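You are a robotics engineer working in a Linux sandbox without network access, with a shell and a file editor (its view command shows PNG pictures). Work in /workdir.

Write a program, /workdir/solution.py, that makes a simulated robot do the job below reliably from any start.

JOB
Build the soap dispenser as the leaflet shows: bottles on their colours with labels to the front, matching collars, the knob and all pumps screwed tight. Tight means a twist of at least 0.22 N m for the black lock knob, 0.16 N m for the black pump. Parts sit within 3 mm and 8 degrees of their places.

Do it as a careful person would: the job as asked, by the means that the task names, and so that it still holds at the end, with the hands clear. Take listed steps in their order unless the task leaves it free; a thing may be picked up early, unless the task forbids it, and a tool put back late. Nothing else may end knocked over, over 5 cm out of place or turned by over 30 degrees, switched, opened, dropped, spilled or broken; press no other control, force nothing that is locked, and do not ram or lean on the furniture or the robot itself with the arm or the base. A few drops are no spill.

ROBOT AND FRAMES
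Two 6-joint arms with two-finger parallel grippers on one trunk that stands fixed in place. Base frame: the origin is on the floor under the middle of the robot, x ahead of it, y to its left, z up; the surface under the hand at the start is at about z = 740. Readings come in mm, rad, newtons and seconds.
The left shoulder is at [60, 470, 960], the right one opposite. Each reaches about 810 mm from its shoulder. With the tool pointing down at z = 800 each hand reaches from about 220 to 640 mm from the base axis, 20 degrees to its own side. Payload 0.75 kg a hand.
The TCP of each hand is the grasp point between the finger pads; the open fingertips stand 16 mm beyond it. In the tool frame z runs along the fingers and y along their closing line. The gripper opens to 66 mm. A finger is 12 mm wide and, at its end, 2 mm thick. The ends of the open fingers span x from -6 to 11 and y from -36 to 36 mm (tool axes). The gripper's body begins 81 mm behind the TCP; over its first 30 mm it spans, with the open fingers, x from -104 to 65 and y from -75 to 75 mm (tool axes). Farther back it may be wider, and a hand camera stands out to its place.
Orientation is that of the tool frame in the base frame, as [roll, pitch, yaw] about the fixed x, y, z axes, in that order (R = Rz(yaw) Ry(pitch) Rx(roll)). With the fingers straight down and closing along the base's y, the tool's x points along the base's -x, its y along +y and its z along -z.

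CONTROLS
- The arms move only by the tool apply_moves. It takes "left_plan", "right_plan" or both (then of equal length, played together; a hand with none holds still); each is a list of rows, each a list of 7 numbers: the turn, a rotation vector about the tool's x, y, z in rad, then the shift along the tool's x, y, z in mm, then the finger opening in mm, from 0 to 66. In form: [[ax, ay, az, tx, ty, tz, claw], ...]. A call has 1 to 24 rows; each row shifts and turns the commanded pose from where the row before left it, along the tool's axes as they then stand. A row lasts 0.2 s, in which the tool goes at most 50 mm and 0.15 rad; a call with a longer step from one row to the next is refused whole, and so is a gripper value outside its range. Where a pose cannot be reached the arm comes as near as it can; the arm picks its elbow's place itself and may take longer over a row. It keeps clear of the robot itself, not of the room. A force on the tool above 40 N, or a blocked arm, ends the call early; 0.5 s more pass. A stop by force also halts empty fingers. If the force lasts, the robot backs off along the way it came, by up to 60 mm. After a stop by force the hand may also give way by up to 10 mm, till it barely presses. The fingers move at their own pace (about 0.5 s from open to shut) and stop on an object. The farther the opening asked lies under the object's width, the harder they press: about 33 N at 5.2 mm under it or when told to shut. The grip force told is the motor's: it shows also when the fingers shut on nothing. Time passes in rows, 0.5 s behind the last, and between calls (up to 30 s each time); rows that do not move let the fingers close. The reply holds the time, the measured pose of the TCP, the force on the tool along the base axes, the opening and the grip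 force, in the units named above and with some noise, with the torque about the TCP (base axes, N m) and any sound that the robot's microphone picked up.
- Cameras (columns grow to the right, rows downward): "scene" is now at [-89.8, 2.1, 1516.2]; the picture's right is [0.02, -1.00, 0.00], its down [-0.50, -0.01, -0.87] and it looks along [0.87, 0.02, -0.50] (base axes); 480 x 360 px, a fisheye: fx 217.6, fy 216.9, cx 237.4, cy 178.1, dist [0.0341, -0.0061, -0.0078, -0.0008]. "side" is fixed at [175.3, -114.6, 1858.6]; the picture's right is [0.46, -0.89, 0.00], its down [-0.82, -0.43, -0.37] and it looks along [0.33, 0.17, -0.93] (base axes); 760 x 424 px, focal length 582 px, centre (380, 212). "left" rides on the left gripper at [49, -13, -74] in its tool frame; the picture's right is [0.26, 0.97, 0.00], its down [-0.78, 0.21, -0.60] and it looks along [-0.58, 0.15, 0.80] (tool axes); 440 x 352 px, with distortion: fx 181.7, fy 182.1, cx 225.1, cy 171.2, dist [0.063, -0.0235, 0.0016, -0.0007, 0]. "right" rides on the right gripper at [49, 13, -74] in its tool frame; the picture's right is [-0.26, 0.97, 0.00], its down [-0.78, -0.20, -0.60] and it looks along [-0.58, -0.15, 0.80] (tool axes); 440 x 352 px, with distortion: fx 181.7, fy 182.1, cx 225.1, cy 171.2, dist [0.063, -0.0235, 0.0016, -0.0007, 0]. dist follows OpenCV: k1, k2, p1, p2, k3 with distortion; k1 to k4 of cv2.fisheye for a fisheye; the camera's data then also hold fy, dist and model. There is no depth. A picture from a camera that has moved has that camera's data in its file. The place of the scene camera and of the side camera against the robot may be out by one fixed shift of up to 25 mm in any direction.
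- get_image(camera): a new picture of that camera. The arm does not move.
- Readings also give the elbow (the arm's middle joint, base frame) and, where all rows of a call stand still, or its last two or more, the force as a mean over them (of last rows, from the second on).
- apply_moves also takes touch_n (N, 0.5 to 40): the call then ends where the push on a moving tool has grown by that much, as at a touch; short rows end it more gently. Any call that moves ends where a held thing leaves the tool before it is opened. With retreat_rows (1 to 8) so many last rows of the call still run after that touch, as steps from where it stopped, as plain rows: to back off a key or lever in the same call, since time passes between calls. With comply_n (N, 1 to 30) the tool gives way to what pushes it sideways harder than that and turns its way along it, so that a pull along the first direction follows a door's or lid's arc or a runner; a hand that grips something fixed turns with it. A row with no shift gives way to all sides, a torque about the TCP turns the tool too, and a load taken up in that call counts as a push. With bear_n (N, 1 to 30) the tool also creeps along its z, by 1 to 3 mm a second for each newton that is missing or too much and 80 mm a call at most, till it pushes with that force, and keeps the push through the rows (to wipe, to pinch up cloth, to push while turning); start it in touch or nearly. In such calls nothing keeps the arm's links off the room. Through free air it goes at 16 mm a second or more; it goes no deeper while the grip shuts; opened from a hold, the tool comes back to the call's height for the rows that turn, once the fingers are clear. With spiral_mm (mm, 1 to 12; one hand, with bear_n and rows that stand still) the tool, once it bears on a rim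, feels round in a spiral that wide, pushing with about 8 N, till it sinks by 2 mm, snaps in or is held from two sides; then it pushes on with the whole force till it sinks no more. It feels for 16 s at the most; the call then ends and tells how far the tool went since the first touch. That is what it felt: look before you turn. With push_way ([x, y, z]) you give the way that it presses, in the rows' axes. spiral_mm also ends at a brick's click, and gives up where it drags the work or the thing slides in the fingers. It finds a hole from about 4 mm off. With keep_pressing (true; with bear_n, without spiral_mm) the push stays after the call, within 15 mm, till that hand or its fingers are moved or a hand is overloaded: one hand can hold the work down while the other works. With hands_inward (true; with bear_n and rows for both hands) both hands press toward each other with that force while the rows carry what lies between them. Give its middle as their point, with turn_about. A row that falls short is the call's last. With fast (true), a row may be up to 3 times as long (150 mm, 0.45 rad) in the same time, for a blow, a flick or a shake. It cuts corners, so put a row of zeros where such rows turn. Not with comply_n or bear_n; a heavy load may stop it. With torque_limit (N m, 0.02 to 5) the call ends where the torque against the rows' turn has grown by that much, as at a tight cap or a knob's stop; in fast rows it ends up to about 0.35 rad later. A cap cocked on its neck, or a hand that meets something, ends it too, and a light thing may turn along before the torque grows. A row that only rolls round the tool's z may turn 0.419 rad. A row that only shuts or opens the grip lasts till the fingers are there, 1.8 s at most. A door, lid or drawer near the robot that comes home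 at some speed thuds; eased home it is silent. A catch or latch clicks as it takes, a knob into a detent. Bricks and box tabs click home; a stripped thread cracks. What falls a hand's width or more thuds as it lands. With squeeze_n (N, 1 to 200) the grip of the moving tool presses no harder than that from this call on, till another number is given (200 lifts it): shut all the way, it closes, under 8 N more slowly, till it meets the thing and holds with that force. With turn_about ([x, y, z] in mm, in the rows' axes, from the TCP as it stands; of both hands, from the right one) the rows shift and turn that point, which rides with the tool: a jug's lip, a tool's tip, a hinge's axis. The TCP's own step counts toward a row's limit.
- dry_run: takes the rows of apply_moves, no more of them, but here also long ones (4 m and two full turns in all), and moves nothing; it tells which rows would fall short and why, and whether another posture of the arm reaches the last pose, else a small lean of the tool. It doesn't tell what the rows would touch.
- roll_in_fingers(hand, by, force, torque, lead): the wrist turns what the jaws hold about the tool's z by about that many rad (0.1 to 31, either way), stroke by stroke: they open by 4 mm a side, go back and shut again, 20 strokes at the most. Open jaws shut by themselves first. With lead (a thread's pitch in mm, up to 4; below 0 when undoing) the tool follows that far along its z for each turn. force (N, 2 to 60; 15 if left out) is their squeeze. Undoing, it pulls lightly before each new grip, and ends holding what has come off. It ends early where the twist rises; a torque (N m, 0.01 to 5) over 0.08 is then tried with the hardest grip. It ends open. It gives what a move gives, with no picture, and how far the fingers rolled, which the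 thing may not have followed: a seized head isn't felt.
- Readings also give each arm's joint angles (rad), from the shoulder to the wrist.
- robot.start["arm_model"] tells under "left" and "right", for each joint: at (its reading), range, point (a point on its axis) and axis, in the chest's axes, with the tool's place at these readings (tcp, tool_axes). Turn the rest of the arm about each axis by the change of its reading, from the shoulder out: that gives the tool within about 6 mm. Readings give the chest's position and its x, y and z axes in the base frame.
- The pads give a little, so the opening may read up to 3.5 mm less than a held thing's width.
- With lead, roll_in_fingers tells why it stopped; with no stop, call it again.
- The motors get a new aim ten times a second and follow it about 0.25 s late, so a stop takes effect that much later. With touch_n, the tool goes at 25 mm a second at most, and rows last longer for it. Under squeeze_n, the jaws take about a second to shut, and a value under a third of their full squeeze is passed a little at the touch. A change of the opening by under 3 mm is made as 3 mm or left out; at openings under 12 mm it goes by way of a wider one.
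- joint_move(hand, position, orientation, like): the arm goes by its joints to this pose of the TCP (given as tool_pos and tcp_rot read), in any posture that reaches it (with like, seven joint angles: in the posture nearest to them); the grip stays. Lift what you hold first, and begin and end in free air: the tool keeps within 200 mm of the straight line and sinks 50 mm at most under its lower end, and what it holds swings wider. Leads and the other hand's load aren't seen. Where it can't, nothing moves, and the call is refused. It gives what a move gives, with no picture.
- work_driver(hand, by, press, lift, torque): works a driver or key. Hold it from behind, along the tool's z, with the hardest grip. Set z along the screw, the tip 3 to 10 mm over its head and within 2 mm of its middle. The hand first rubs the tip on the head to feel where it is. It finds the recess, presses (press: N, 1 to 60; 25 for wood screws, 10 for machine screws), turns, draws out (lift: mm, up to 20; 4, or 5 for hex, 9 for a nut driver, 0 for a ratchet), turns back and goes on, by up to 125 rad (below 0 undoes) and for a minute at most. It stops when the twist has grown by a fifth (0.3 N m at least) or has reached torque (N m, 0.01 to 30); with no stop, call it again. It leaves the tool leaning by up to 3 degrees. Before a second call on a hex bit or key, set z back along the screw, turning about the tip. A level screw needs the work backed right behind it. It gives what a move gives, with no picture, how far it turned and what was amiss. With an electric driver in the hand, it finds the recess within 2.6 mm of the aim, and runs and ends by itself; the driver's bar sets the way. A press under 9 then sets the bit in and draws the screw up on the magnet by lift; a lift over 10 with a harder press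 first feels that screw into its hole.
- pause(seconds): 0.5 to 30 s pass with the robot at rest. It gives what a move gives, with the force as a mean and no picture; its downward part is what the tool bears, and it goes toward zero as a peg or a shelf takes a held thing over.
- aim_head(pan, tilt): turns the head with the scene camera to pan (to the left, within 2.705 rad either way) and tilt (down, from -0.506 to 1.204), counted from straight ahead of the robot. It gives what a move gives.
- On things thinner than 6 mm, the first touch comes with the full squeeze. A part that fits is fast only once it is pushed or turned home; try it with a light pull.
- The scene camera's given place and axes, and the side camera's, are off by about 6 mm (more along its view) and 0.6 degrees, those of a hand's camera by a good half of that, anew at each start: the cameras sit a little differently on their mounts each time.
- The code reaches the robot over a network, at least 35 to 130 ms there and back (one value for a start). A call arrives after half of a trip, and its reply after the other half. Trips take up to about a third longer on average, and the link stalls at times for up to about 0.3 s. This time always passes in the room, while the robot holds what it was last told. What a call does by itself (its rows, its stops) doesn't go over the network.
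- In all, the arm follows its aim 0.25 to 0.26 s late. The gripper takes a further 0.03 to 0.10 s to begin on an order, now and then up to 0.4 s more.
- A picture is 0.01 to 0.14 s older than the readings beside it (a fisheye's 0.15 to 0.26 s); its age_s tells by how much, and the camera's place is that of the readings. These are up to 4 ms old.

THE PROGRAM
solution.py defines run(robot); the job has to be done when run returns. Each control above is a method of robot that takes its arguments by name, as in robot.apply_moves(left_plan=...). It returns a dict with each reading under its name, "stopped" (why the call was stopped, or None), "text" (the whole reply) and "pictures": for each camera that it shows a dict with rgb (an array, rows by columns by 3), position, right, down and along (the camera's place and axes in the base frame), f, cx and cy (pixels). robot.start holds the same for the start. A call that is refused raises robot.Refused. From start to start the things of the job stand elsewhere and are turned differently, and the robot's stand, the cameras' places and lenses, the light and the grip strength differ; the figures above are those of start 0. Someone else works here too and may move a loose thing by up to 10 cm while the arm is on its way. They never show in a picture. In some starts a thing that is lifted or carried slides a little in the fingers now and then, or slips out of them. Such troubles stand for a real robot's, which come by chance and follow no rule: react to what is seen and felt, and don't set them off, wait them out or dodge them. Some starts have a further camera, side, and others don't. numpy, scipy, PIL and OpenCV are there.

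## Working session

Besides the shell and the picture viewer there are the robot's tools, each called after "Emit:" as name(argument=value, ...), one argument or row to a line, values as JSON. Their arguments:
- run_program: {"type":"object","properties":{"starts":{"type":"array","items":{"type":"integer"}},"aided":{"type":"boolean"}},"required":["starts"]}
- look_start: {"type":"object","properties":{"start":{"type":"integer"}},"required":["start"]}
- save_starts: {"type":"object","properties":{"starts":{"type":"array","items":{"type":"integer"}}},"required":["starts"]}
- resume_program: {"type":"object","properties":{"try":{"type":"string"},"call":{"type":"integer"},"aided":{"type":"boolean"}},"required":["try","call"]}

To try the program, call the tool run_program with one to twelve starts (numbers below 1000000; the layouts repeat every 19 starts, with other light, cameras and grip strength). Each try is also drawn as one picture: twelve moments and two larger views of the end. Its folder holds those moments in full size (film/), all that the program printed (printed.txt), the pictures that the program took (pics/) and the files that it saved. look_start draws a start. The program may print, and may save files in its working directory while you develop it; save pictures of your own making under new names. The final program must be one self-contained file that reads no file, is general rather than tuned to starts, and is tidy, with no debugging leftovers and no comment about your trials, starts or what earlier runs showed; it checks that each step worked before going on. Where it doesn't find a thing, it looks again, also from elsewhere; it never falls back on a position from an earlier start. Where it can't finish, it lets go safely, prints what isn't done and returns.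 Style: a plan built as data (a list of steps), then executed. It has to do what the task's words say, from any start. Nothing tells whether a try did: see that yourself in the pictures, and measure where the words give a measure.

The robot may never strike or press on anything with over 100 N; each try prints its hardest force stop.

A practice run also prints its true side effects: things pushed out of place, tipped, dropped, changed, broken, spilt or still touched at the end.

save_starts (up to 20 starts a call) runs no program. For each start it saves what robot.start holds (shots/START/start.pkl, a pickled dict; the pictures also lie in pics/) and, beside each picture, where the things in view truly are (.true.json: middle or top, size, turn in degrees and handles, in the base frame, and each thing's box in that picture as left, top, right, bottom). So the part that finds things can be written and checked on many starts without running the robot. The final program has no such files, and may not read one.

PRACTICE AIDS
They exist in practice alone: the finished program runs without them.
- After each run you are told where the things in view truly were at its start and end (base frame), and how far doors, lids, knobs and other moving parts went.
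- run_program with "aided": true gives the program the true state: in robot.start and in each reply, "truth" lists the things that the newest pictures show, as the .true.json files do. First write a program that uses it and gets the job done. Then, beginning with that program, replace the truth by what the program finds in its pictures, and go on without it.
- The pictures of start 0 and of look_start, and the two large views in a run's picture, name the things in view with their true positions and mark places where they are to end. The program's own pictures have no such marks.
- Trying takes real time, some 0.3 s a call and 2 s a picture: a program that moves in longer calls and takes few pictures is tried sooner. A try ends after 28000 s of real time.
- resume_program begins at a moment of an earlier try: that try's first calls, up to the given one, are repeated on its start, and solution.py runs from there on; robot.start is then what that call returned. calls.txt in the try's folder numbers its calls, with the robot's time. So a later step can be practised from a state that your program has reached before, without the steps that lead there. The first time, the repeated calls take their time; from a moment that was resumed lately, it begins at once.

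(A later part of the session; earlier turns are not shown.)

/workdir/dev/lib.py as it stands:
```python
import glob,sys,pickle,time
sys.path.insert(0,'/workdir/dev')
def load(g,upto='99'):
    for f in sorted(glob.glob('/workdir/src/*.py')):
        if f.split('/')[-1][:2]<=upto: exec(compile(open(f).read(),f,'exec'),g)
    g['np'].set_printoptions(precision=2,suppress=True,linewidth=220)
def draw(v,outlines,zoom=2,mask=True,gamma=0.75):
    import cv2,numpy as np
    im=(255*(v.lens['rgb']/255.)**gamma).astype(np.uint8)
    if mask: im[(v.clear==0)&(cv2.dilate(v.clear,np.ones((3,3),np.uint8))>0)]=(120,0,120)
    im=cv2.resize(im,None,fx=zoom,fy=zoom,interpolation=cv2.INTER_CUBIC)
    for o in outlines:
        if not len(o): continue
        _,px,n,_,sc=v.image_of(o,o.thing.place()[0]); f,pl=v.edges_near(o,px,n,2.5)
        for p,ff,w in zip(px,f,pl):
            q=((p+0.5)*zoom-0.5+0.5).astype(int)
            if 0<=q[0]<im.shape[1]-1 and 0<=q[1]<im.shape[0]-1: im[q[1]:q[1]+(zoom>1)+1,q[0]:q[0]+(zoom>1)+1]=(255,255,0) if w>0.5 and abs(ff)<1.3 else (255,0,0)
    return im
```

```bash
cd /workdir; cat src/50_vision.py src/55_search.py
```

```text
# ---------------------------------------------------------------- pictures

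# Of two tints that meet at an outline, the earlier one tells what to look for.
ORDER = {tint: rank for rank, tint in enumerate(("shade", *TINTS[:-1], None))}
CONTRASTS = np.array([[1, 0, -1], [-0.8, 1.6, -0.8], [-1, 0, 1], [-0.4] * 3, [0.4] * 3, [1, 0, -1], [0.33] * 3, [-0.4] * 3])
BLEED = np.array([0.3, 0.3, 0.3, 0.22, 0.0, 0.1, 0.0, 0.3])  # pixels that a tint loses to its surroundings
TELLING = np.array([1, 1, 1, 1, 0.4, 1, 1, 1])  # white parts look grey in the shade
NEAR = 450.0  # a thing farther from the camera is not judged by its match
# A finger at y > 0 with the jaws shut: its straight outlines (ends and outward way), and its two convex parts.
FINGER_EDGES = np.array([[[8.3, 2.5, 14.63], [13.4, 12.69, -9.99], [1, 1, 0]], [[5.35, 0, 16.26], [-1.77, -0.18, 15.81], [0, 0, 1]],
                         [[-4.0, 0.51, 9.69], [-16.95, 4.15, -25.93], [-1, 0, 0]]])
FINGER_PARTS = [np.array(part) + [0.5, 0, -0.8] for part in (
    [[7.5, 0, 17], [7.6, 2, 17], [-2.5, 0, 17], [-2.5, 2, 17], [19, 5, -36], [18.6, 24, -36], [-27, 7, -52], [-27, 28, -52]],
    [[15, 4, -24], [15, 19, -24], [26, 6, -42], [26, 29, -42], [27, 7, -52], [27, 30, -52], [-27, 7, -52], [-27, 30, -52],
     [-27, 8, -80], [-27, 30, -80], [15, 8, -68], [15, 30, -68]])]


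def ramp(value, low, high):
    return np.clip((value - low) / (high - low), 0, 1)


class Outline:
    """Outline samples of one thing, in its frame, each with the tint that marks it and that tint's side."""

    def __init__(self, thing, points, tangents, outward, tints, signs):
        self.thing, self.points, self.tangents, self.outward = thing, points, tangents, outward
        self.tints, self.signs = tints, signs

    def __len__(self):
        return len(self.points)

    def only(self, chosen):
        return Outline(self.thing, *(a[chosen] for a in (self.points, self.tangents, self.outward, self.tints, self.signs)))


class View:
    """A picture and the camera that took it."""

    def __init__(self, picture, camera, hand=None, opening=OPEN):
        self.lens, self.camera, self.hand, self.opening = picture, camera, hand, opening
        self.height, self.width = picture["rgb"].shape[:2]
        self.refresh()
        rgb = cv2.GaussianBlur(picture["rgb"].astype(np.float32), (0, 0), 0.6)
        self.mask_fingers()
        rgb /= self.table_colour(rgb)
        light = rgb.mean(2)
        self.light, self.contrast = light + 0.15, np.einsum("hwc,kc->khw", rgb, CONTRASTS).astype(np.float32)
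        red, green, blue = np.moveaxis(rgb, 2, 0) / (light + 0.1)
        level = np.log(light + 0.05)
        self.likeness = np.array([
            ramp(red - blue, 0.2, 0.7) * ramp(red - green, 0.15, 0.45),
            ramp(green - np.maximum(red, blue), 0.06, 0.3), ramp(blue - red, 0.12, 0.5),
            ramp(light, 0.85, 0.3) * ramp(np.ptp(rgb, axis=2), 0.25, 0.15), ramp(light, 1.0, 1.35),
            ramp(red - blue, 0.2, 0.5) * ramp(red - green, 0.5, 0.38), 4 * level, -2 * level], np.float32)

    def refresh(self):
        self.pose, self.twists = self.camera.place()
        self.eye = self.pose[:3, 3]

    def is_near(self, thing):
        return norm(thing.pose()[:3, 3] - self.eye) < NEAR

    def project(self, points):
        return self.through_lens((points - self.eye) @ self.pose[:3, :3])

    def through_lens(self, local):
        flat = local[..., :2] / np.maximum(local[..., 2:], 0.5)
        k, square = self.lens["dist"], np.sum(flat ** 2, -1, keepdims=True)
        if self.lens["model"] == "fisheye":
            angle = np.arctan(np.sqrt(square))
            flat = flat * angle / np.sqrt(square + 1e-12) * np.polyval([*k[3::-1], 1], angle ** 2)
        else:
            skew = np.array([k[3], k[2]])
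            flat = flat * (np.polyval([k[4], k[1], k[0], 1], np.minimum(square, 3)) + 2 * np.clip(flat, -2, 2) @ skew[:, None]) \
                + np.minimum(square, 3) * skew
        return flat * [self.lens["f"], self.lens["fy"]] + [self.lens["cx"], self.lens["cy"]]

    def on_level(self, pixels, z):
        """Where the rays of pixels meet a level plane."""
        matrix = np.array([[self.lens["f"], 0, self.lens["cx"]], [0, self.lens["fy"], self.lens["cy"]], [0, 0, 1]])
        undistort = cv2.fisheye.undistortPoints if self.lens["model"] == "fisheye" else cv2.undistortPoints
        flat = undistort(np.asarray(pixels, float).reshape(-1, 1, 2), matrix, np.array(self.lens["dist"], float))[:, 0]
        rays = np.c_[flat, np.ones(len(flat))] @ self.pose[:3, :3].T
        return self.eye + rays * (z - self.eye[2]) / np.minimum(rays[:, 2:], -1e-3)

    def mask_fingers(self):
        hidden = np.zeros((self.height, self.width), np.uint8)
        for side in (-1, 1) if self.hand else ():
            for part in FINGER_PARTS:
                corners = (part + [0, self.opening / 2, 0]) * [1, side, 1]
                lines = corners[:, None, None] + (corners[None, :, None] - corners[:, None, None]) * np.linspace(0, 0.5, 5)[:, None]
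                pixels = self.project(apply(self.hand.place()[0], lines.reshape(-1, 3)))
                cv2.fillConvexPoly(hidden, cv2.convexHull(np.clip(pixels, -2000, 2000).astype(np.int32)), 1)
        self.clear = 1 - cv2.dilate(hidden, np.ones((5, 5), np.uint8))
        self.clear[[0, 1, -2, -1], :] = self.clear[:, [0, 1, -2, -1]] = 0

    def table_colour(self, rgb):
        """The camera's colour of the bare table, from its pictures so far."""
        spots = np.mgrid[220:700:12, -550:550:12, TABLE:TABLE + 1].reshape(3, -1).T
        pixels = self.project(spots)
        seen = self.pick(rgb, pixels[self.pick(self.clear, pixels) > 0])
        if len(seen) > 300 and self.eye[2] > TABLE + 270:
            self.camera.greys.append(np.median(seen, 0))
        return np.median(self.camera.greys or [np.median(rgb, (0, 1))], 0).astype(np.float32)

    def pick(self, image, pixels, layers=None):
        u = np.clip(pixels[..., 0] + 0.5, 0, self.width - 1).astype(int)
        v = np.clip(pixels[..., 1] + 0.5, 0, self.height - 1).astype(int)
        return image[v, u] if layers is None else image[layers, v, u]

    def blend(self, images, layers, pixels):
        corner = np.floor(pixels)
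        u, v = np.moveaxis(pixels - corner, -1, 0)
        return sum(weight * self.pick(images, corner + step, layers) for step, weight in
                   (((0, 0), (1 - u) * (1 - v)), ((1, 0), u * (1 - v)), ((0, 1), (1 - u) * v), ((1, 1), u * v)))

    def image_of(self, outline, pose):
        """The samples' places in the room and the picture, their normals, lengths and the pixels in a mm."""
        points = apply(pose, outline.points)
        pixels = self.project(points)
        along = self.project(apply(pose, outline.points + 0.1 * outline.tangents)) - pixels
        across = self.project(apply(pose, outline.points + 0.1 * outline.outward)) - pixels
        normals = unit(along[:, ::-1] * [1, -1])
        scale = 10 * np.sum(normals * across, 1)
        return points, pixels, normals * np.sign(scale)[:, None], 10 * norm(along), np.abs(scale) + 1e-6

    def bare_outline(self, thing, pose, spacing):
        """A thing's outline, spacing pixels apart, as if nothing hid it; and the solid of each sample."""
        points, tangents, outward, owner = thing.shape.outline(apply(inverse(pose), self.eye))
        outline = Outline(thing, points, tangents, outward, thing.shape.tints[owner], np.ones(len(points)))
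        chosen = np.diff(np.cumsum(self.image_of(outline, pose)[3]) // spacing, prepend=-1) > 0
        return outline.only(chosen), owner[chosen]

    def trace(self, thing, scenery):
        """The part of a thing's outline that this picture should show."""
        pose = thing.pose()
        outline, owner = self.bare_outline(thing, pose, 2.0)
        points, pixels, normals, _, scale = self.image_of(outline, pose)
        shown = np.all([self.pick(self.clear, pixels + k * normals) > 0 for k in (-1.5, 1.5)], 0)
        shown &= (points - self.eye) @ self.pose[:3, 2] > 25
        outline, owner, points, step = outline.only(shown), owner[shown], points[shown], np.maximum(1.2, 1.5 / scale[shown])
        outward = outline.outward @ pose[:3, :3].T
        depth = np.minimum(step, np.array([solid.half.min() for solid in thing.shape.solids])[owner])
        beside = np.r_[points - depth[:, None] * outward, points + step[:, None] * outward]
        inside, outside = scenery.first_hits(self.eye, beside)[0].reshape(2, -1)
        ranks, tints = np.array([ORDER[solid.tint] for solid in scenery.solids] + [ORDER[None]]), scenery.tints
        own = ranks[inside] < ranks[outside]
        outline.tints, outline.signs = np.where(own, tints[inside], tints[outside]), np.where(own, 1, -1)
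        return outline.only((inside == scenery.first[thing] + owner) & (ranks[inside] != ranks[outside]))

    def finger_outline(self):
        rows = [[*(a + (b - a) * share + [0, self.opening / 2, 0]) * [1, side, 1], *(b - a) * [1, side, 1] / 10, *out * [1, side, 1]]
                for side in (-1, 1) for a, b, out in FINGER_EDGES for share in np.linspace(0, 1, 14)]
        points, tangents, outward = np.hsplit(np.array(rows), 3)
        return Outline(self.hand, points, tangents, unit(outward), np.full(len(rows), TINTS.index("black")), np.ones(len(rows)))

    def agreement(self, tints, signs, pixels, across):
        """From -1 to 1: how well the tints on both sides of pixels match an outline there."""
        step = self.pick(self.likeness, pixels - across, tints) - self.pick(self.likeness, pixels + across, tints)
        step = np.clip(np.where(tints == METAL, np.abs(step), signs * step), -1, 1)
        return np.where(self.pick(self.clear, pixels) > 0, step, 0.2)

    def edges_near(self, outline, pixels, normals, reach):
        """How far along its normal each sample's edge lies, and how plain that edge is."""
        offsets = np.arange(-reach - 1.5, reach + 1.6, 0.5)
        probes = pixels[:, None] + normals[:, None] * offsets[:, None]
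        profile = self.blend(self.contrast, outline.tints[:, None], probes)
        step = (profile[:, :-4] - profile[:, 4:]) / self.pick(self.light, pixels)[:, None]
        step = np.where(outline.tints[:, None] == METAL, np.abs(step), outline.signs[:, None] * step)
        left, middle, right = step[:, :-2], step[:, 1:-1], step[:, 2:]
        peaks = middle * ((middle >= left) & (middle > right))
        best = np.argmax(peaks * np.exp(-0.5 * (offsets[3:-3] / (reach + 0.5)) ** 2), 1)[:, None]
        left, middle, right, peak = (np.take_along_axis(a, best, 1)[:, 0] for a in (left, middle, right, peaks))
        found = offsets[3:-3][best[:, 0]] + 0.25 * np.clip((right - left) / np.maximum(2 * middle - left - right, 1e-6), -1, 1)
        return found + outline.signs * BLEED[outline.tints], ramp(peak, 0.04, 0.16)

    def slopes(self, outline):
        """The samples in the picture, and how their pixels move with each correction."""
        pose, twists = outline.thing.place()
        points, pixels, normals, _, scale = self.image_of(outline, pose)
        gradient = np.stack([self.project(points + 0.1 * axis) - pixels for axis in np.eye(3)], -1) * 10
        return pixels, normals, scale, np.concatenate([np.cross(points[:, None], gradient), gradient], -1) @ (twists - self.twists)

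    def align(self, outlines, belief):
        """Tries shifts along the most doubtful ways and moves the belief to the one that matches best."""
        pixels, normals, _, slopes = (np.concatenate(a) for a in zip(*map(self.slopes, outlines)))
        some = slice(None, None, len(pixels) // 250 + 1)
        tints, signs = (np.concatenate([getattr(o, name) for o in outlines])[some] for name in ("tints", "signs"))
        pixels, normals, slopes = pixels[some], normals[some], slopes[some]
        flat = slopes.reshape(-1, slopes.shape[-1])
        variances, ways = np.linalg.eigh(flat @ belief.spread @ flat.T)
        sizes = np.sqrt(np.maximum(variances[-3:], 1e-9) / len(pixels))
        if sizes[-1] < 1.0:
            return
        modes = belief.spread @ flat.T @ ways[:, -3:] / np.sqrt(np.maximum(variances[-3:], 1e-9))
        gap = max(2.0, sizes.prod() ** (1 / 3) / 3.5)
        trials = np.stack(np.meshgrid(*[np.arange(-(3.5 * s // gap), 3.5 * s // gap + 1) * gap / s for s in sizes]), -1).reshape(-1, 3)
        moved = pixels + np.einsum("nik,tk->tni", slopes @ modes, trials)
        scores = self.agreement(tints, signs, moved, gap * normals).mean(1) - 0.006 * np.sum(trials ** 2, 1)
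        belief.state += modes @ trials[np.argmax(scores)]
        self.refresh()

    def refine(self, outlines, belief, prior, reaches):
        """Draws the outlines onto the edges; gives the new covariance."""
        for reach in reaches:
            information, pull = 0, 0
            for outline in outlines:
                pixels, normals, scale, slopes = self.slopes(outline)
                found, plain = self.edges_near(outline, pixels, normals, reach)
                noise = np.hypot(0.35, 0.25 * scale) * np.where(outline.tints == METAL, 2, 1)
                weights = plain / (1 + (found / (0.3 * reach + 0.5 * noise)) ** 2)
                weights /= noise ** 2 * max(1, plain.sum() / 12)
                slopes = np.einsum("ni,nik->nk", normals, slopes)
                information = information + slopes.T @ (weights[:, None] * slopes)
                pull = pull + slopes.T @ (weights * (found + slopes @ (belief.state - prior)))
            spread = np.linalg.solve(np.eye(len(prior)) + belief.spread @ information, belief.spread)
            belief.state = prior + spread @ pull
            self.refresh()
        return (spread + spread.T) / 2

    def match(self, outline):
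        """The share of an outline that lies on edges of the right tint."""
        _, pixels, normals, _, scale = self.image_of(outline, outline.thing.place()[0])
        found, plain = self.edges_near(outline, pixels, normals, 2.5)
        tinted = ramp(self.agreement(outline.tints, outline.signs, pixels, np.maximum(1.5, 1.5 * scale)[:, None] * normals), 0.02, 0.2)
        return np.average(plain * tinted * (np.abs(found) < 1.2 + 0.5 * scale), weights=TELLING[outline.tints])


def fit(view, sought, things, belief, least=0.45):
    """Fits things to a picture. Gives the match and the outline's size of each that the picture should show."""
    def outlines():
        scenery = Scenery(things)
        return [outline for outline in (view.trace(thing, scenery) for thing in sought) if len(outline) >= 8]

    view.refresh()
    prior, shown = belief.state.copy(), outlines()
    if shown:
        view.align(shown, belief)
        view.refine(outlines() or shown, belief, prior, (6, 4, 3))
        shown = outlines()
    good = [outline for outline in shown if view.match(outline) > least]
    if good:
        belief.spread = view.refine(good, belief, prior, (3, 2, 2))
    else:
        belief.state = prior
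        view.refresh()
    return {outline.thing: (view.match(outline), len(outline)) for outline in shown}


def quality(seen):
    return sum(match * size ** 0.5 for match, size in seen.values()) / (sum(size ** 0.5 for _, size in seen.values()) + 2)


def refit(view, seen, sought, things, belief, start, doubts, gain):
    """Fits again from start with more doubt, and keeps that only where it matches clearly better."""
    kept = belief.saved()
    belief.restore(start)
    for part, doubt in doubts:
        belief.fade(part, 1.0, doubt)
    again = fit(view, sought, things, belief)
    if quality(again) > max(0.55, quality({thing: seen[thing] for thing in sought if thing in seen}) + gain):
        return {**{thing: seen[thing] for thing in seen if thing not in sought}, **again}
    belief.restore(kept)
    view.refresh()
    return seen


def observe(view, things, belief):
    """Fits the known things to a picture, allowing for a camera or single things that are farther off than believed."""
    sought = [thing for thing in things if thing.known and len(thing.shape.edges) and not (view.hand and thing.kind == "leaflet")]
    start = belief.saved()
    seen = fit(view, sought, things, belief)
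    if view.hand and seen and quality(seen) < 0.65:
        doubts = [(view.hand.lasting, 0.4 * JOINT_DOUBT)] + [(thing.part, 0.3 * thing.slack) for thing in seen]
        seen = refit(view, seen, sought, things, belief, start, doubts, 0.1)
    for thing in sought:
        family = [other for other in sought if thing in (other, other.carrier)]
        for scale in (1, 3.5):
            shown = {other: seen[other] for other in family if other in seen}
            if view.is_near(thing) and sum(size for _, size in shown.values()) > 20 and quality(shown) < 0.5:
                doubts = [(thing.part, scale * thing.slack * [1, 1, 1, 1, 1, 1 / scale])]
                seen = refit(view, seen, family, things, belief, belief.saved(), doubts, 0.2)
    return seen


def fit_mount(view, belief):
    """Finds where the hand's camera sits from the open fingers in its picture."""
    prior, fingers = belief.state.copy(), view.finger_outline()
    view.clear[:] = 1
    for _ in range(3):
        view.align([fingers], belief)
        spread = view.refine([fingers], belief, prior, (8, 6, 4, 3, 2))
        found = view.match(fingers) > 0.85
        if found:
            break
    belief.state, belief.spread = (belief.state, spread) if found else (prior, belief.spread)
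    view.refresh()
    view.mask_fingers()
    return found


# ---------------------------------------------------------------- finding things anywhere in a picture

WORK_AREA = np.array([[150.0, -760.0], [860.0, 680.0]])
LABEL_POINTS = np.mgrid[-15:16:6, -26.3:-26, 34:80:9].reshape(3, -1).T


class Lookout:
    """How to seek a kind of thing: the tint at a mark on it, the size of a search cell, the ways it may rest, the merit asked."""

    def __init__(self, tint, mark, cell, rests, least, doubt=STANDING, reach=720):
        self.tint, self.mark, self.cell = TINTS.index(tint), np.array(mark, float), cell
        self.rests, self.least, self.doubt, self.reach = rests, least, doubt, reach


def headings(count, span=2 * np.pi, first=0.0, height=0.0, tilt=np.eye(3)):
    return [frame(rz(first + span * k / count) @ tilt, (0, 0, TABLE + height)) for k in range(count)]


LYING_PUMPS = [rest for roll in (0.37, 2.77) for rest in headings(24, height=16.4, tilt=ry(1.53) @ rz(roll))]
LOOKOUTS = {
    "leaflet": Lookout("white", (0, -29, 132), 80, headings(11, 1.4, -2.2), 0.4, STANDING * [1, 1, 1, 2, 2, 1], 1100),
    "rack": Lookout("wood", (0, 0, RACK_TOP), 50, headings(20, np.pi), 0.6),
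    "stand": Lookout("green", (0, POCKET_Y, FLOOR), 40, headings(48), 0.55),
    "plate": Lookout("metal", (22, 0, 4), 50, headings(48, height=REST_TOP), 0.68),
    "knob": Lookout("black", (0, 0, 12), 30, headings(1), 0.85),
    "pump": Lookout("black", (0, 0, 9), 30, LYING_PUMPS, 0.68, LYING),
    **{f"{colour} bottle": Lookout(colour, (0, 0, 80), 40, headings(7, np.pi / 2), 0.55) for colour in COLOURS},
    **{f"{colour} collar": Lookout(colour, (0, 0, 9), 30, headings(1), 0.75) for colour in COLOURS},
}


def search_cells(view, lookout, scenery, near):
    """Middles of the cells in which the picture shows the tint of a mark and no known thing explains it."""
    level = apply(lookout.rests[0], lookout.mark)[2]
    likeness = view.likeness[lookout.tint]
    if lookout.tint == METAL:
        likeness = likeness - cv2.blur(likeness, (31, 31))
    pixels = np.argwhere((likeness > 0.25) & (view.clear > 0))[:, ::-1]
    if not len(pixels):
        return []
    points = view.on_level(pixels[::len(pixels) // 6000 + 1], level)
    points = points[np.all((points[:, :2] > WORK_AREA[0]) & (points[:, :2] < WORK_AREA[1]), 1)]
    points = points[np.min([norm((points - shoulder(side))[:, :2]) for side in SIDE], 0) < lookout.reach]
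    if near is not None:
        points = points[norm(points[:, :2] - near[:2]) < 190]
    hits, depths = scenery.first_hits(view.eye, points)
    points = points[(hits < 0) | ((scenery.tints[hits] != lookout.tint) & (depths > norm(points - view.eye)))]
    cells, counts = np.unique(np.round(points[:, :2] / lookout.cell), axis=0, return_counts=True)
    return [np.r_[cells[k] * lookout.cell, level] for k in np.argsort(-counts)[:60] if counts[k] > 1]


def best_shift(view, thing, pose, mark, reach):
    """The level shift of a pose at which its outline agrees best with the picture: agreement and new pose."""
    spot = apply(pose, mark)
    pixel = view.project(spot)
    rate = max(np.sqrt(abs(np.linalg.det(view.project(spot + np.eye(3)[:2]) - pixel))), 0.05)
    step = max(reach / 4, 1 / rate)
    outline, _ = view.bare_outline(thing, pose, max(1.5, rate * norm(np.ptp(thing.shape.skin, axis=0)) / 25))
    _, pixels, normals, _, _ = view.image_of(outline, pose)
    offsets = np.arange(-np.ceil(reach / step), np.ceil(reach / step) + 1) * step
    shifts = np.stack(np.meshgrid(offsets, offsets, [0]), -1).reshape(-1, 3)
    moved = pixels + (view.project(spot + shifts) - pixel)[:, None]
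    scores = view.agreement(outline.tints, outline.signs, moved, max(1.2, 0.8 * step * rate) * normals).mean(1)
    return scores.max(), shifted(pose, shifts[np.argmax(scores)])


def guesses_on_table(view, thing, scenery, near):
    """Poses that a loose thing may have: agreement, pose, doubt and carrier."""
    lookout = LOOKOUTS[thing.kind]
    poses = [shifted(rest, (cell - apply(rest, lookout.mark)) * [1, 1, 0])
             for cell in search_cells(view, lookout, scenery, near) for rest in lookout.rests]
    return [(*best_shift(view, thing, pose, lookout.mark, lookout.cell / 2), lookout.doubt, None) for pose in poses]


def guesses_in_rack(view, thing, rack):
    poses = [rack.pose() @ frame(rz(angle), (x, 0, RACK_TOP)) for x in RACK_HOLES for angle in np.arange(16) * np.pi / 8]
    return [(*best_shift(view, thing, pose, (0, 0, 25), 2.0), PERCHED, rack) for pose in poses]


def try_guess(view, probe, things, belief, pose, doubt, carrier):
    """Fits a guess to the picture and takes it back; gives its merit and its fitted pose."""
    saved = belief.saved()
    probe.put(pose, doubt, carrier)
    prior, merit = belief.state.copy(), 0.0
    for reaches in ((5, 4, 3), (3, 2), ()):
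        outline = view.trace(probe, Scenery([*things, probe]))
        if len(outline) < 8:
            break
        if reaches:
            view.refine([outline], belief, prior, reaches)
        else:
            whole = len(view.bare_outline(probe, probe.pose(), 2.0)[0])
            merit = view.match(outline) * min(1.0, len(outline) / np.clip(0.6 * whole, 22, 45 if carrier else 70)) ** 0.5
    pose = probe.pose()
    belief.restore(saved)
    view.refresh()
    return merit, pose


def search(view, thing, things, belief, near=None):
    """Seeks a thing all over a picture, or near a place, and puts it where it is found."""
    probe, things = copy.copy(thing), [other for other in things if other is not thing and not other.astray]
    probe.shape, scenery = SHAPES[thing.kind], Scenery(things)
    guesses = guesses_on_table(view, probe, scenery, near)
    for rack in things:
        if thing.kind == "pump" and rack.kind == "rack" and rack.known:
            guesses += guesses_in_rack(view, probe, rack)
    tried, best = [], (LOOKOUTS[thing.kind].least, None)
    for agreement, pose, doubt, carrier in sorted(guesses, key=lambda guess: -guess[0])[:300]:
        skin = apply(pose, probe.shape.skin)
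        if agreement < 0.15 or len(tried) == 10:
            break
        if any(norm(skin - other).max() < 14 for other in tried) or sum(norm(skin - other).min() < 60 for other in tried) > 3:
            continue
        if scenery.gaps(apply(pose, [LOOKOUTS[thing.kind].mark]), floor=0)[0] > 8 and scenery.gaps(skin, floor=0).min() > -12:
            tried.append(skin)
            merit, fitted = try_guess(view, probe, things, belief, pose, doubt, carrier)
            if merit > best[0]:
                best = merit, (fitted, doubt, carrier)
    if best[1]:
        thing.put(*best[1])
        thing.shape, thing.votes = probe.shape, np.zeros(4)
    return bool(best[1])


def label_votes(view, bottle, scenery):
    """For each of a bottle's four faces: above 0 where the picture shows paper, below 0 where it shows none."""
    votes, own = np.zeros(4), scenery.first[bottle] + np.arange(len(bottle.shape.solids))
    for k in range(4):
        face = bottle.pose() @ frame(rz(k * np.pi / 2))
        points = apply(face, LABEL_POINTS)
        pixels = view.project(points)
        shown = (view.pick(view.clear, pixels) > 0) & np.isin(scenery.first_hits(view.eye, points)[0], own)
        facing = unit(view.eye - points.mean(0)) @ -face[:3, 1]
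        if facing > 0.15 and shown.sum() > 8:
            bare = np.mean(view.pick(view.likeness[bottle.shape.tints[0]], pixels[shown]) > 0.6)
            votes[k] = (1 - 2 * bare) * min(1.0, shown.mean() * cv2.contourArea(cv2.convexHull(pixels.astype(np.float32))) / 40)
    return votes


def note_label(view, bottle, scenery):
    """Once the label's face is seen, or the three others are, the bottle's frame is turned to have it in front."""
    bottle.votes = np.clip(bottle.votes + label_votes(view, bottle, scenery), -1.5, 1.5)
    face = int(np.argmax(bottle.votes))
    if bottle.votes[face] > 0.6 or (np.sort(bottle.votes)[2] < -0.6 < bottle.votes[face]):
        bottle.rest, bottle.votes = bottle.rest @ frame(rz(face * np.pi / 2)), np.roll(bottle.votes, -face)
        bottle.shape = LABELLED[bottle.kind]


def note_spout(view, pump, scenery):
    """Turns a pump about its axis where the picture shows its spout elsewhere than believed."""
    turns = np.array([frame(rz(angle)) for angle in np.arange(72) * np.pi / 36])
    lines = np.mgrid[-8:9:8, -31:-16:3.5, 40:41].reshape(3, -1).T
    points = apply_each(pump.pose() @ turns, lines)
    pixels = view.project(points)
    shown = (view.pick(view.clear, pixels) > 0).reshape(72, 3, -1)
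    black = view.pick(view.likeness[TINTS.index("black")], pixels).reshape(72, 3, -1)
    believed = points[0].reshape(3, -1, 3)[1]
    open_to_view = shown[0, 1] & (scenery.first_hits(view.eye, believed)[1] > norm(believed - view.eye) - 12)
    if open_to_view.sum() >= 3 and black[0, 1, open_to_view].mean() < 0.35:
        scores = (shown[:, 1] * black[:, 1] * (1 - (black[:, 0] + black[:, 2]) / 2)).mean(1)
        best = np.argmax(scores + 0.5 * (np.roll(scores, 1) + np.roll(scores, -1)))
        if scores[best] > 0.4:
            pump.put(pump.pose() @ turns[best], np.maximum(pump.slack, TURNED) * 0.5, pump.carrier)
```

```bash
cd /workdir; cat dev/mk.sh; cat dev/harness.py 2>/dev/null | head -150; ls dev; cat dev/t14.py; ls runs
```

```text
# usage: mk.sh [stop_at] [resume snapshot]
cd /workdir; { cat src/*.py dev/snap.py; echo "STOP_AT=${1:-99}; RESUME='${2:-}'"; cat dev/harness.py; } > solution.py; python3 -c "exec(open('solution.py').read())" && echo built
class _D: n=0; log=[]; truth=None; seen={}; pic=None; out=None; t=0
def _say(*a): print(f"#{_D.n} t{_D.t:.0f}",*a,file=_D.out,flush=True)
def _where(): return '>'.join(f.name for f in _tb.extract_stack() if f.name in('survey','take','put','aim','lower','tighten','recover','seek','seek_label','let_go','settle','travel','park','wring','on','grip','finish','dip','confirm'))
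_call=Link.call
def _logged(s,c,**a):
    r=_call(s,c,**a); _D.n+=1; _D.t=r.get('t',_D.t)
    _D.log.append((_D.n,c,_where(),a,{k:v for k,v in r.items() if k not in('pictures','arm_model')}))
    if c=='get_image':
        _D.truth=r.get('truth'); _D.pic=r['pictures'][a['camera']]
        dump_state((_D.cell,a['camera'],_D.pic,_D.truth,[_D.cell.things.index(t) for t in getattr(_D,'seeking',())]),f'snaps/look{_D.n}.pk')
    if r.get('stopped') or 'out of reach' in r['text'] or 'heard' in r['text'] or 'sound' in r['text']:
        _say('   >>',_where(),' | '.join(l for l in r['text'].split('\n') if not l.startswith(('left_','right_','t:','chest','head','left joints','right joints','taken')))[:330])
    return r
Link.call=_logged
_observe,_fit0=observe,fit
def observe(view,things,belief):
    _D.seen=_observe(view,things,belief); return _D.seen
_look=Cell.look
def _looked(s,arm,seeking=()):
    _D.seeking=seeking; known=[t for t in s.things if t.known and not t.astray]; t0=_tm.process_time(); r=_look(s,arm,seeking)
    new=[short(t.kind) for t in s.things if t.known and not t.astray and t not in known]
    _say('  look',arm.side[0],_where(),f'{_tm.process_time()-t0:.1f}s',('NEW '+' '.join(new)) if new else '',tell(s,_D.seen,_D.truth)); return r
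Cell.look=_looked
_plan_move=plan_move
def plan_move(arms,scenery,thing,seats,spare):
    m=_plan_move(arms,scenery,thing,seats,spare)
    _say(f" plan {thing.kind} {m.arm.side} cost {m.cost:.1f} lean {np.arccos(min(1,-m.grasp[2,2]))*np.sign(-m.grasp[2,0]):.2f}",'' if m.seats is seats else f'via {m.seat[:2,3].round()}'); return m
_plan_strokes=plan_strokes
def plan_strokes(*a):
    o=_plan_strokes(*a); _say(f" strokes {o[0].side} lean {o[1]} span {o[3]-o[2]:.1f}"); return o
def _wrap(owner,name,text):
    f=owner[name] if isinstance(owner,dict) else getattr(owner,name)
    def g(*a,**k):
        n=_D.n; r=f(*a,**k); _say('   ',name,f'[{_D.n-n}]',text(r,*a,**k)); return r
    if isinstance(owner,dict): owner[name]=g
    else: setattr(owner,name,g)
_f=lambda v,d=1:'('+','.join(f'{x:.{d}f}' for x in v)+')'
_wrap(Arm,'settle',lambda r,s,goal,point,*a,**k:f"{r} off {s.miss(goal,point)[0]:.1f} {1e3*s.miss(goal,point)[1]:.0f}mrad z {s.level(point)-apply(goal,point)[2]:.1f} q3 {s.read_joints()[2]:.2f}")
_wrap(Arm,'grip',lambda r,s,o:f"{o} -> {r} F{_f(s.reading('wrist_force'),0)} grip {s.reading('finger_force')}")
_lower=lower
def lower(arm,point,rim): _D.before=apply(forward(arm.side,arm.dipped(arm.joints(),point,rim)),point); return _lower(arm,point,rim)
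_wrap(_G,'lower',lambda r,arm,point,rim:f"{r} {_f(apply(arm.pose(),point)-_D.before)} F{_f(arm.reading('wrist_force'),0)} w {arm.width()}")
def _placed(r,cell,thing,move):
    e=inverse((move.seats.carrier.pose() if move.seats.carrier else np.eye(4))@move.seat)@thing.pose()
    return f"off {_f(e[:3,3])} turn {_f(np.degrees(turn_of(e[:3,:3])))}"
_wrap(_G,'put',_placed)
_spout=note_spout
def note_spout(view,pump,sc):
    a=pump.pose(); _spout(view,pump,sc)
    if apart(a,pump.pose())[1]>0.01: _say(' SPOUT turned',np.degrees(apart(a,pump.pose())[1]).round())
_wrap(Stroke,'on',lambda r,s,angle,*a,**k:f"{r} {angle:.2f} made {s.made():.2f} twist {s.twist():.2f} lead {1e3*s.arm.lead()[5]:.0f} w {s.arm.width()}")
_recover=recover
def recover(cell):
    import sys; _say(' TROUBLE',sys.exc_info()[1]); _recover(cell)
_perform,_survey,_build,_Cell,_run=perform,survey,build_plan,Cell,run
class _Stop(BaseException): pass
def perform(cell,step):
    k=_D.words.index(step.words); dump_state((cell,_D.n,k),f'snaps/step{k}.pk'); _say(f'STEP {k}',step.words)
    if k>=STOP_AT:
        if STOP_AT==0:
            for t in cell.things:
                if t.kind=='pump' and t.carrier is None:
                    for yaw in (0.0,1.0,-1.0): cell.look_at(apply(t.pose(),t.shape.skin[::7]),['right'],yaw=yaw,distances=(130,170))
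            dump_state((cell,_D.n,k),'snaps/world.pk')
        raise _Stop
    _perform(cell,step)
    if step.action is tighten: _say(' turned',[round(t.turned,2) for t in cell.things if t.turned])
def build_plan(stand):
    plan=_build(stand); _D.words=[s.words for s in plan]; return plan[_D.first:]
def run(robot):
    _os.makedirs('snaps',exist_ok=True); _D.out=open('trace.txt','w'); _D.first=0
    if RESUME:
        _D.cell,_D.n,_D.first=load_state(RESUME); _D.cell.link.robot=robot; _D.cell.link.readings=robot.start; _G['survey']=lambda cell:None
    else: _D.cell=_Cell(robot)
    keep=_D.cell; _G['Cell']=type('Cell',(),{'__new__':lambda c,r:(_G.__setitem__('Cell',_Cell),keep)[1]})
    try: _run(robot)
    except _Stop: pass
    finally: _say('END'); _pk.dump(_D.log,open('calls.pk','wb'))
allfake.sh
ba.py
c1.py
c2.py
c3.py
calls.py
cam.py
col.py
e1.py
e2.py
e3.py
e4.py
e5.py
ed.py
exp_knob.py
explib.py
fake.py
fing.py
fitkin.py
geo.py
geo4.py
harness.py
joints.py
kin.py
layouts.py
lib.py
m1.py
m2.py
m3.py
m4.py
m5.py
m6.py
m7.py
m8.py
m9.py
mech.py
mk.sh
replay.py
show.py
snap.py
t1.py
t10.py
t11.py
t12.py
t13.py
t14.py
t2.py
t3.py
t4.py
t5.py
t6.py
t7.py
t8.py
t9.py
tr.py
view.py
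worlds.pkl
worlds.py
worlds_raw.pkl
from replay import *
import glob
def built(cell,upto=3):
    st=cell.thing('stand')
    for c in COLOURS:
        cell.thing(c+' bottle').put(st.pose()@frame(p=(POCKET_X[c],POCKET_Y,FLOOR)),SEATED,st)
        if upto>0: cell.thing(c+' collar').put(st.pose()@frame(p=(POCKET_X[c],POCKET_Y,PLATE_TOP)),SEATED,st)
    if upto>0:
        cell.thing('plate').put(st.pose()@frame(p=(0,POCKET_Y,SHOULDERS)),SEATED,st); cell.thing('knob').put(st.pose()@frame(p=(0,POST_Y,PLATE_TOP)),SEATED,st)
    return st
for f in sorted(glob.glob('/workdir/runs/029*/snaps/world.pk')):
    cell,_,_=load_state(f); n=int(f.split('start')[1][:2])%19; st=built(cell); arms=list(cell.arms.values()); out=[]
    ly=[]
    for t in cell.things:
        if t.kind=='pump' and t.carrier is None:
            if any(norm(t.pose()[:3,3]-o.pose()[:3,3])<20 for o in ly): t.known=False
            else: ly.append(t)
    for t in ly:
        sc=cell.scenery(t); here=Seats(None,t.pose()[None],(0,))
        picks=[(site_costs(cell.arms['right'],sc,h.opening,h.grasps,here)[0]+h.costs) for h in CARRYING['pump']]
        c=min(COLOURS,key=lambda c:apply(st.pose(),(POCKET_X[c],0,0))[1])
        seats=Seats(st,np.array([frame(rz(y),(POCKET_X[c],POCKET_Y,NECK_TOP-8)) for y in np.arange(12)*np.pi/6]),(102,31,8)); t0=time.time()
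        try: m=plan_move(arms,sc,t,seats,spare_seats(cell,t)); s=f"{m.cost:.1f} H{CARRYING['pump'].index(m.handling)} lean {np.arccos(-m.grasp[2,2]):.2f} {'' if m.seats is seats else 'via'}"
        except Trouble as e: s=str(e)
        out.append(f"pick {[round(float(p.min()),1) for p in picks]} -> {s} {time.time()-t0:.1f}s")
    print(n,' | '.join(out))
002_start10
003_start4
004_start4
005_start4
006_start4
007_start4
009_start4
010_start4
011_start4
012_start4
013_start4
014_start4
015_start4
016_start4
017_start4
018_start0
018_start1
018_start12
018_start17
018_start3
018_start6
019_start4
020_start4
021_start4
022_start4
023_start4
024_start0
024_start1
024_start11
024_start12
024_start15
024_start17
024_start18
024_start2
024_start4
024_start5
024_start8
024_start9
025_start0
025_start4
025_start8
025_start9
026_start0
026_start10
026_start2
026_start5
027_start0
027_start10
027_start2
027_start7
028_start10
028_start4
028_start5
028_start7
029_start38
029_start39
029_start41
029_start43
029_start44
029_start46
029_start47
029_start49
029_start50
029_start52
029_start53
029_start55
```

```bash
cd /workdir; cat dev/t13.py; cat dev/replay.py; cat dev/snap.py; cat dev/fake.py; cat dev/ed.py
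```

```text
from replay import *
import glob
def plot(cell,size=330,sc=0.95):
    im=np.full((size,size,3),235,np.uint8); c=cell.thing('rack').pose()[:3,3]
    ly=[t for t in cell.things if t.kind=='pump' and t.carrier is None]; c=np.mean([c]+[t.pose()[:3,3] for t in ly]*3,0)
    P=lambda p:(int(size/2+(c[1]-p[1])*sc),int(size/2-(p[0]-c[0])*sc))
    for t in cell.things:
        if not t.known or t.kind=='room': continue
        for s in t.shape.solids:
            if s.half.min()<0.5: continue
            h=cv2.convexHull(np.array([P(p) for p in apply(t.pose(),s.skin())]))
            cv2.polylines(im,[h],True,{'pump':(0,0,0),'rack':(160,100,0),'knob':(200,0,0)}.get(t.kind,(0,0,200)),1)
    return im
ims=[]
for f in sorted(glob.glob('/workdir/runs/029*/snaps/world.pk')):
    cell,_,_=load_state(f); im=plot(cell); n=int(f.split('start')[1][:2])%19; cv2.putText(im,str(n),(5,20),0,0.6,(0,0,0)); ims.append(im)
save(ims,4,width=1320)
# helpers: replay a saved look
import os; os.environ['OMP_NUM_THREADS']=os.environ['OPENBLAS_NUM_THREADS']='1'
from lib import *; load(globals(),'99'); exec(open('/workdir/dev/snap.py').read())
class Still:
    def __init__(s,cam,pic): s.r={'pictures':{cam:pic}}
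    def get_image(s,camera): return s.r
def replay(run,n):
    d=glob.glob(f'/workdir/runs/{run}*')[0]; cell,cam,pic,truth,seek=load_state(f'{d}/snaps/look{n}.pk')
    cell.link.robot=Still(cam,pic); return cell,cam,pic,truth,[cell.things[k] for k in seek]
def shot(cell,view,zoom=2,things=None):
    sc=Scenery(cell.things); view.refresh()
    return draw(view,[view.trace(t,sc) for t in things or cell.things if t.known and len(t.shape.edges) and t.kind!='leaflet'],zoom)
def relook(run,n,zoom=2,before=False):
    cell,cam,pic,truth,seek=replay(run,n); arm=cell.arms[cam]; keep={}; g=globals(); O=g['observe']
    def ob(view,things,belief):
        keep['view']=view
        if before: keep['before']=shot(cell,view,zoom)
        keep['seen']=O(view,things,belief); return keep['seen']
    g['observe']=ob
    try: t=time.time(); cell.look(arm,seek); dt=time.time()-t
    finally: g['observe']=O
    print(run,n,f'{dt:.1f}s',tell(cell,keep['seen'],truth))
    return cell,keep
def save(ims,cols=2,name='/tmp/v.png',width=1300):
    h,w=ims[0].shape[:2]; ims=ims+[np.zeros_like(ims[0])]*(-len(ims)%cols)
    im=np.vstack([np.hstack(ims[k:k+cols]) for k in range(0,len(ims),cols)])
    if im.shape[1]>width: im=cv2.resize(im,None,fx=width/im.shape[1],fy=width/im.shape[1],interpolation=cv2.INTER_AREA)
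    cv2.imwrite(name,im[...,::-1])
if __name__=='__main__':
    ims=[]
    for a in sys.argv[1:]:
        run,n=a.split(':'); cell,k=relook(run,int(n)); ims.append(shot(cell,k['view']))
    save(ims,min(2,len(ims)))


# ---- development harness
import pickle as _pk, io as _io, time as _tm, traceback as _tb, os as _os
_G=globals()
_NAMES={'dispenser stand':'stand','orange shampoo bottle':'orange bottle','green conditioner bottle':'green bottle','blue shower gel bottle':'blue bottle','lock plate':'plate','black lock knob':'knob','black pump':'pump','oak plate rest':'rest','oak pump rack':'rack'}
def _table():
    t={k:v for k,v in _G.items() if isinstance(v,type) and not k.startswith('_') and k not in('Rotation',)}
    t.update({'S'+k:v for k,v in SHAPES.items()}); t.update({'L'+k:v for k,v in LABELLED.items()}); return t
View.__getstate__=lambda s:{k:v for k,v in s.__dict__.items() if k not in('light','contrast','likeness','lens')}|{'lens':{k:v for k,v in s.lens.items() if k!='rgb'}}
Link.__getstate__=lambda s:{'readings':{k:v for k,v in s.readings.items() if k not in('pictures','truth')}}
def dump_state(obj,path):
    ids={id(v):k for k,v in _table().items()}
    class P(_pk.Pickler):
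        def persistent_id(s,o): return ids.get(id(o))
    with open(path,'wb') as f: P(f).dump(obj)
def load_state(path):
    t=_table()
    class U(_pk.Unpickler):
        def persistent_load(s,k): return t[k]
    return U(open(path,'rb')).load()
def short(k): return k[:2]+k.split()[-1][:2] if ' ' in k else k[:4]
def centre_of(t):
    off={'plate':[0,21.5,2],'pump':[0,-9,-25],'stand':[0,0,64],'rack':[0,0,54],'leaflet':[0,0,132],'knob':[0,0,9],'rest':[0,0,7]}.get(t.kind,[0,0,63.5 if 'bottle' in t.kind else 4.5])
    return apply(t.pose(),off)
def error_of(t,truth):
    c=centre_of(t); ts=[x for x in truth if _NAMES.get(x['name'],x['name'])==t.kind]
    if not ts: return None
    x=min(ts,key=lambda x:norm(x['centre']-c)); per={'rack':180,'knob':1e-9}.get(t.kind,1e-9 if 'collar' in t.kind else 90 if 'bottle' in t.kind and len(t.shape.solids)==3 else 360)
    return c-x['centre'],((np.degrees(heading(t.pose()))-x['yaw']+per/2)%per-per/2)*(x['tilt']<20),x
def tell(cell,seen,truth):
    out=[]
    for t,(m,n) in seen.items():
        e=error_of(t,truth) if truth else None; tilt=np.degrees(np.arccos(min(1,t.pose()[2,2])))
        s=f"{'^' if isinstance(t.carrier,Calibration) else ''}{short(t.kind)}{'!' if t.astray else ''} {m:.2f}/{n}"
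        if e: s+=f" ({e[0][0]:.0f},{e[0][1]:.0f},{e[0][2]:.0f}|{e[1]:.0f}"+(f" t{tilt:.0f}:{e[2]['tilt']}" if max(tilt,e[2]['tilt'])>1.5 else '')+')'
        out.append(s)
    return '  '.join(out)
# kinematic check of planning and step logic on the true layouts, without physics or pictures
import os; os.environ['OMP_NUM_THREADS']=os.environ['OPENBLAS_NUM_THREADS']='1'
from lib import *; load(globals(),'99')
from layouts import layout
NAMES={'dispenser stand':'stand','orange shampoo bottle':'orange bottle','green conditioner bottle':'green bottle','blue shower gel bottle':'blue bottle','lock plate':'plate','black lock knob':'knob','black pump':'pump','oak plate rest':'rest','oak pump rack':'rack'}
def true_pose(t):
    k=NAMES.get(t['name'],t['name']); R=rz(np.radians(t['yaw'])); c=np.array(t['centre'],float)
    off={'plate':[0,21.5,2],'pump':[0,-9,-25]}.get(k,[0,0,t['size'][2]/2])
    return k,frame(R,c-R@off)
class Fake:
    class Refused(Exception): pass
    def __init__(s,n):
        s.start=pickle.load(open(f'/workdir/shots/{n}/start.pkl','rb')); s.r=dict(s.start); s.t=0; s.calls=0; s.pics=0; s.cell=None; s.plan=0; s.room=9
    def aim_head(s,**k): return s.r
    def apply_moves(s,left_plan=None,right_plan=None,**o):
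        side='left' if left_plan else 'right'; rows=left_plan or right_plan; r=s.r=dict(s.r); a=s.cell.arms[side]; T=a.command.copy()
        assert len(rows)<=24; told=False
        for row in rows:
            roll=norm(np.array(row[3:6]))<1e-9 and norm(np.array(row[:2]))<1e-9
            assert norm(np.array(row[3:6]))<=50 and norm(np.array(row[:3]))<=(0.419 if roll else 0.15),row
            T=T@nudge(np.array(row[:6])); q=joints_for(side,T); room=np.minimum(q-JOINT_LOW,JOINT_HIGH-q)
            if room.min()<-0.02 and not told:
                told=True; import traceback; print('    LIMIT',side,q,[f.name for f in traceback.extract_stack()[4:-3]])
        s.t+=0.2*len(rows)+0.6; s.calls+=1
        r[side+'_tool_pos']=T[:3,3]; r[side+'_tcp_rot']=Rotation.from_matrix(T[:3,:3]).as_euler('xyz'); r['text']=''; r['stopped']=None
        r[side+'_grip_width']=rows[-1][6] or s.width; r[side+'_wrist_force']=[0,0,0]
        r[side+'_moment']=[0,0,0]
        return r
def world(n):
    out=[]
    for name,ts in layout(n).items():
        for t in ts:
            k,T=true_pose(t)
            if k in SHAPES: out.append((k,T,t))
    return out
WORLD=pickle.load(open('/workdir/dev/worlds.pkl','rb')) if os.path.exists('/workdir/dev/worlds.pkl') else {}
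def one(n,verbose=True):
    rb=Fake(n); cell=Cell(rb); rb.cell=cell; cell.belief.state[:]=0
    for a in cell.arms.values(): a.slide*=0
    Arm.learn_friction=lambda s,b:None
    for k,T,inrack in sorted(WORLD[n],key=lambda e:e[0]!='rack'):
        t=next(t for t in cell.things if t.kind==k and not t.known); t.put(T,STANDING,cell.thing('rack') if inrack else None)
        if k in LABELLED: t.shape=LABELLED[k]
    def look(arm,seeking=()): rb.pics+=1; rb.t+=0.15; return cell.things
    cell.look=look; cell.look_over=lambda:None
    g=globals(); log=[]
    def pm(arms,scenery,thing,seats,spare):
        t=time.time(); m=PM(arms,scenery,thing,seats,spare); rb.width=CARRYING[thing.kind].width
        if not isinstance(thing.carrier,Calibration):
            lean=np.arccos(-m.grasp[2,2])*np.sign(-m.grasp[2,0])
            log.append(f"{thing.kind[:2]}{thing.kind.split()[-1][:2] if ' ' in thing.kind else ''}:{m.arm.side[0].upper()}{m.cost:.1f}/{lean:.1f}{'*' if m.seats is not seats else ''}")
        rb.plan=max(getattr(rb,'plan',0),time.time()-t)
        return m
    def ps(cell,thing,opening):
        o=PS(cell,thing,opening); log.append(f"[{o[0].side[0].upper()} lean {o[1]} span {o[3]-o[2]:.1f}]"); rb.width=THREADS[thing.kind].width
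        Stroke.twist=lambda s:max(0,thing.turned+s.made()-THREADS[thing.kind].turn)*2
        return o
    g['plan_move'],g['plan_strokes'],g['Cell']=pm,ps,lambda robot:cell
    try: run(rb)
    finally: g['plan_move'],g['plan_strokes'],g['Cell']=PM,PS,CELL
    print(n,' '.join(log),f'| t {rb.t:.0f} calls {rb.calls} pics {rb.pics} plan {rb.plan:.1f}s',flush=True)
PM,PS,CELL=plan_move,plan_strokes,Cell
if __name__=='__main__':
    for n in eval(sys.argv[1]): one(n)
def sub(p,*pairs):
    p='/workdir/src/'+p if '/' not in p else p
    s=open(p).read()
    for a,b in pairs:
        assert s.count(a)==1,(p,a,s.count(a)); s=s.replace(a,b)
    open(p,'w').write(s)
```

View /workdir/start0/pics/000_side.png

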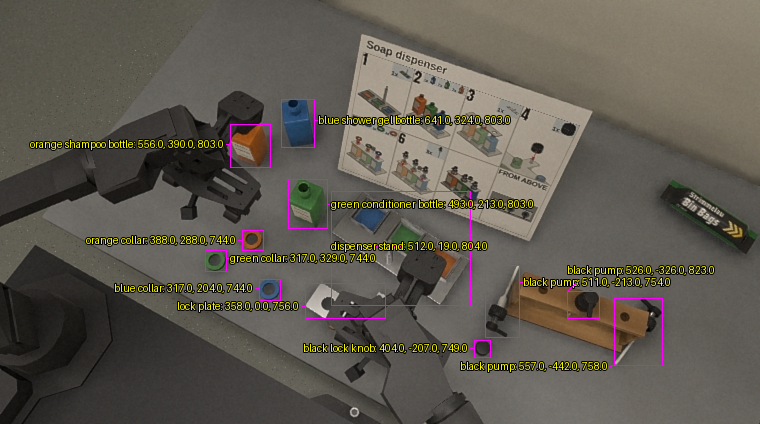

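```bash
cd /workdir/dev; python3 t13.py; python3 t14.py
```

```text
0 pick [inf, inf] -> no hand can get at the pump 0.0s | pick [1.1, inf] -> 1.1 H0 lean 1.00  0.0s
1 pick [2.9, 15.8] -> 2.9 H0 lean 1.00  0.0s
3 pick [1.0, 6.4] -> 1.0 H0 lean 1.00  0.0s
5 pick [1.7, inf] -> 1.7 H0 lean 1.15  0.0s
6 pick [1.0, inf] -> 1.0 H0 lean 1.00  0.0s
9 pick [inf, inf] -> no hand can get at the pump 0.0s
11 pick [4.4, 14.3] -> 4.4 H0 lean 1.00  1.1s
12 pick [1.4, 6.6] -> 1.4 H0 lean 0.90  0.0s
14 pick [1.2, inf] -> 1.3 H0 lean 1.15  0.0s
15 pick [1.5, inf] -> 1.5 H0 lean 1.00  0.0s
17 pick [inf, inf] -> no hand can get at the pump 0.0s
```

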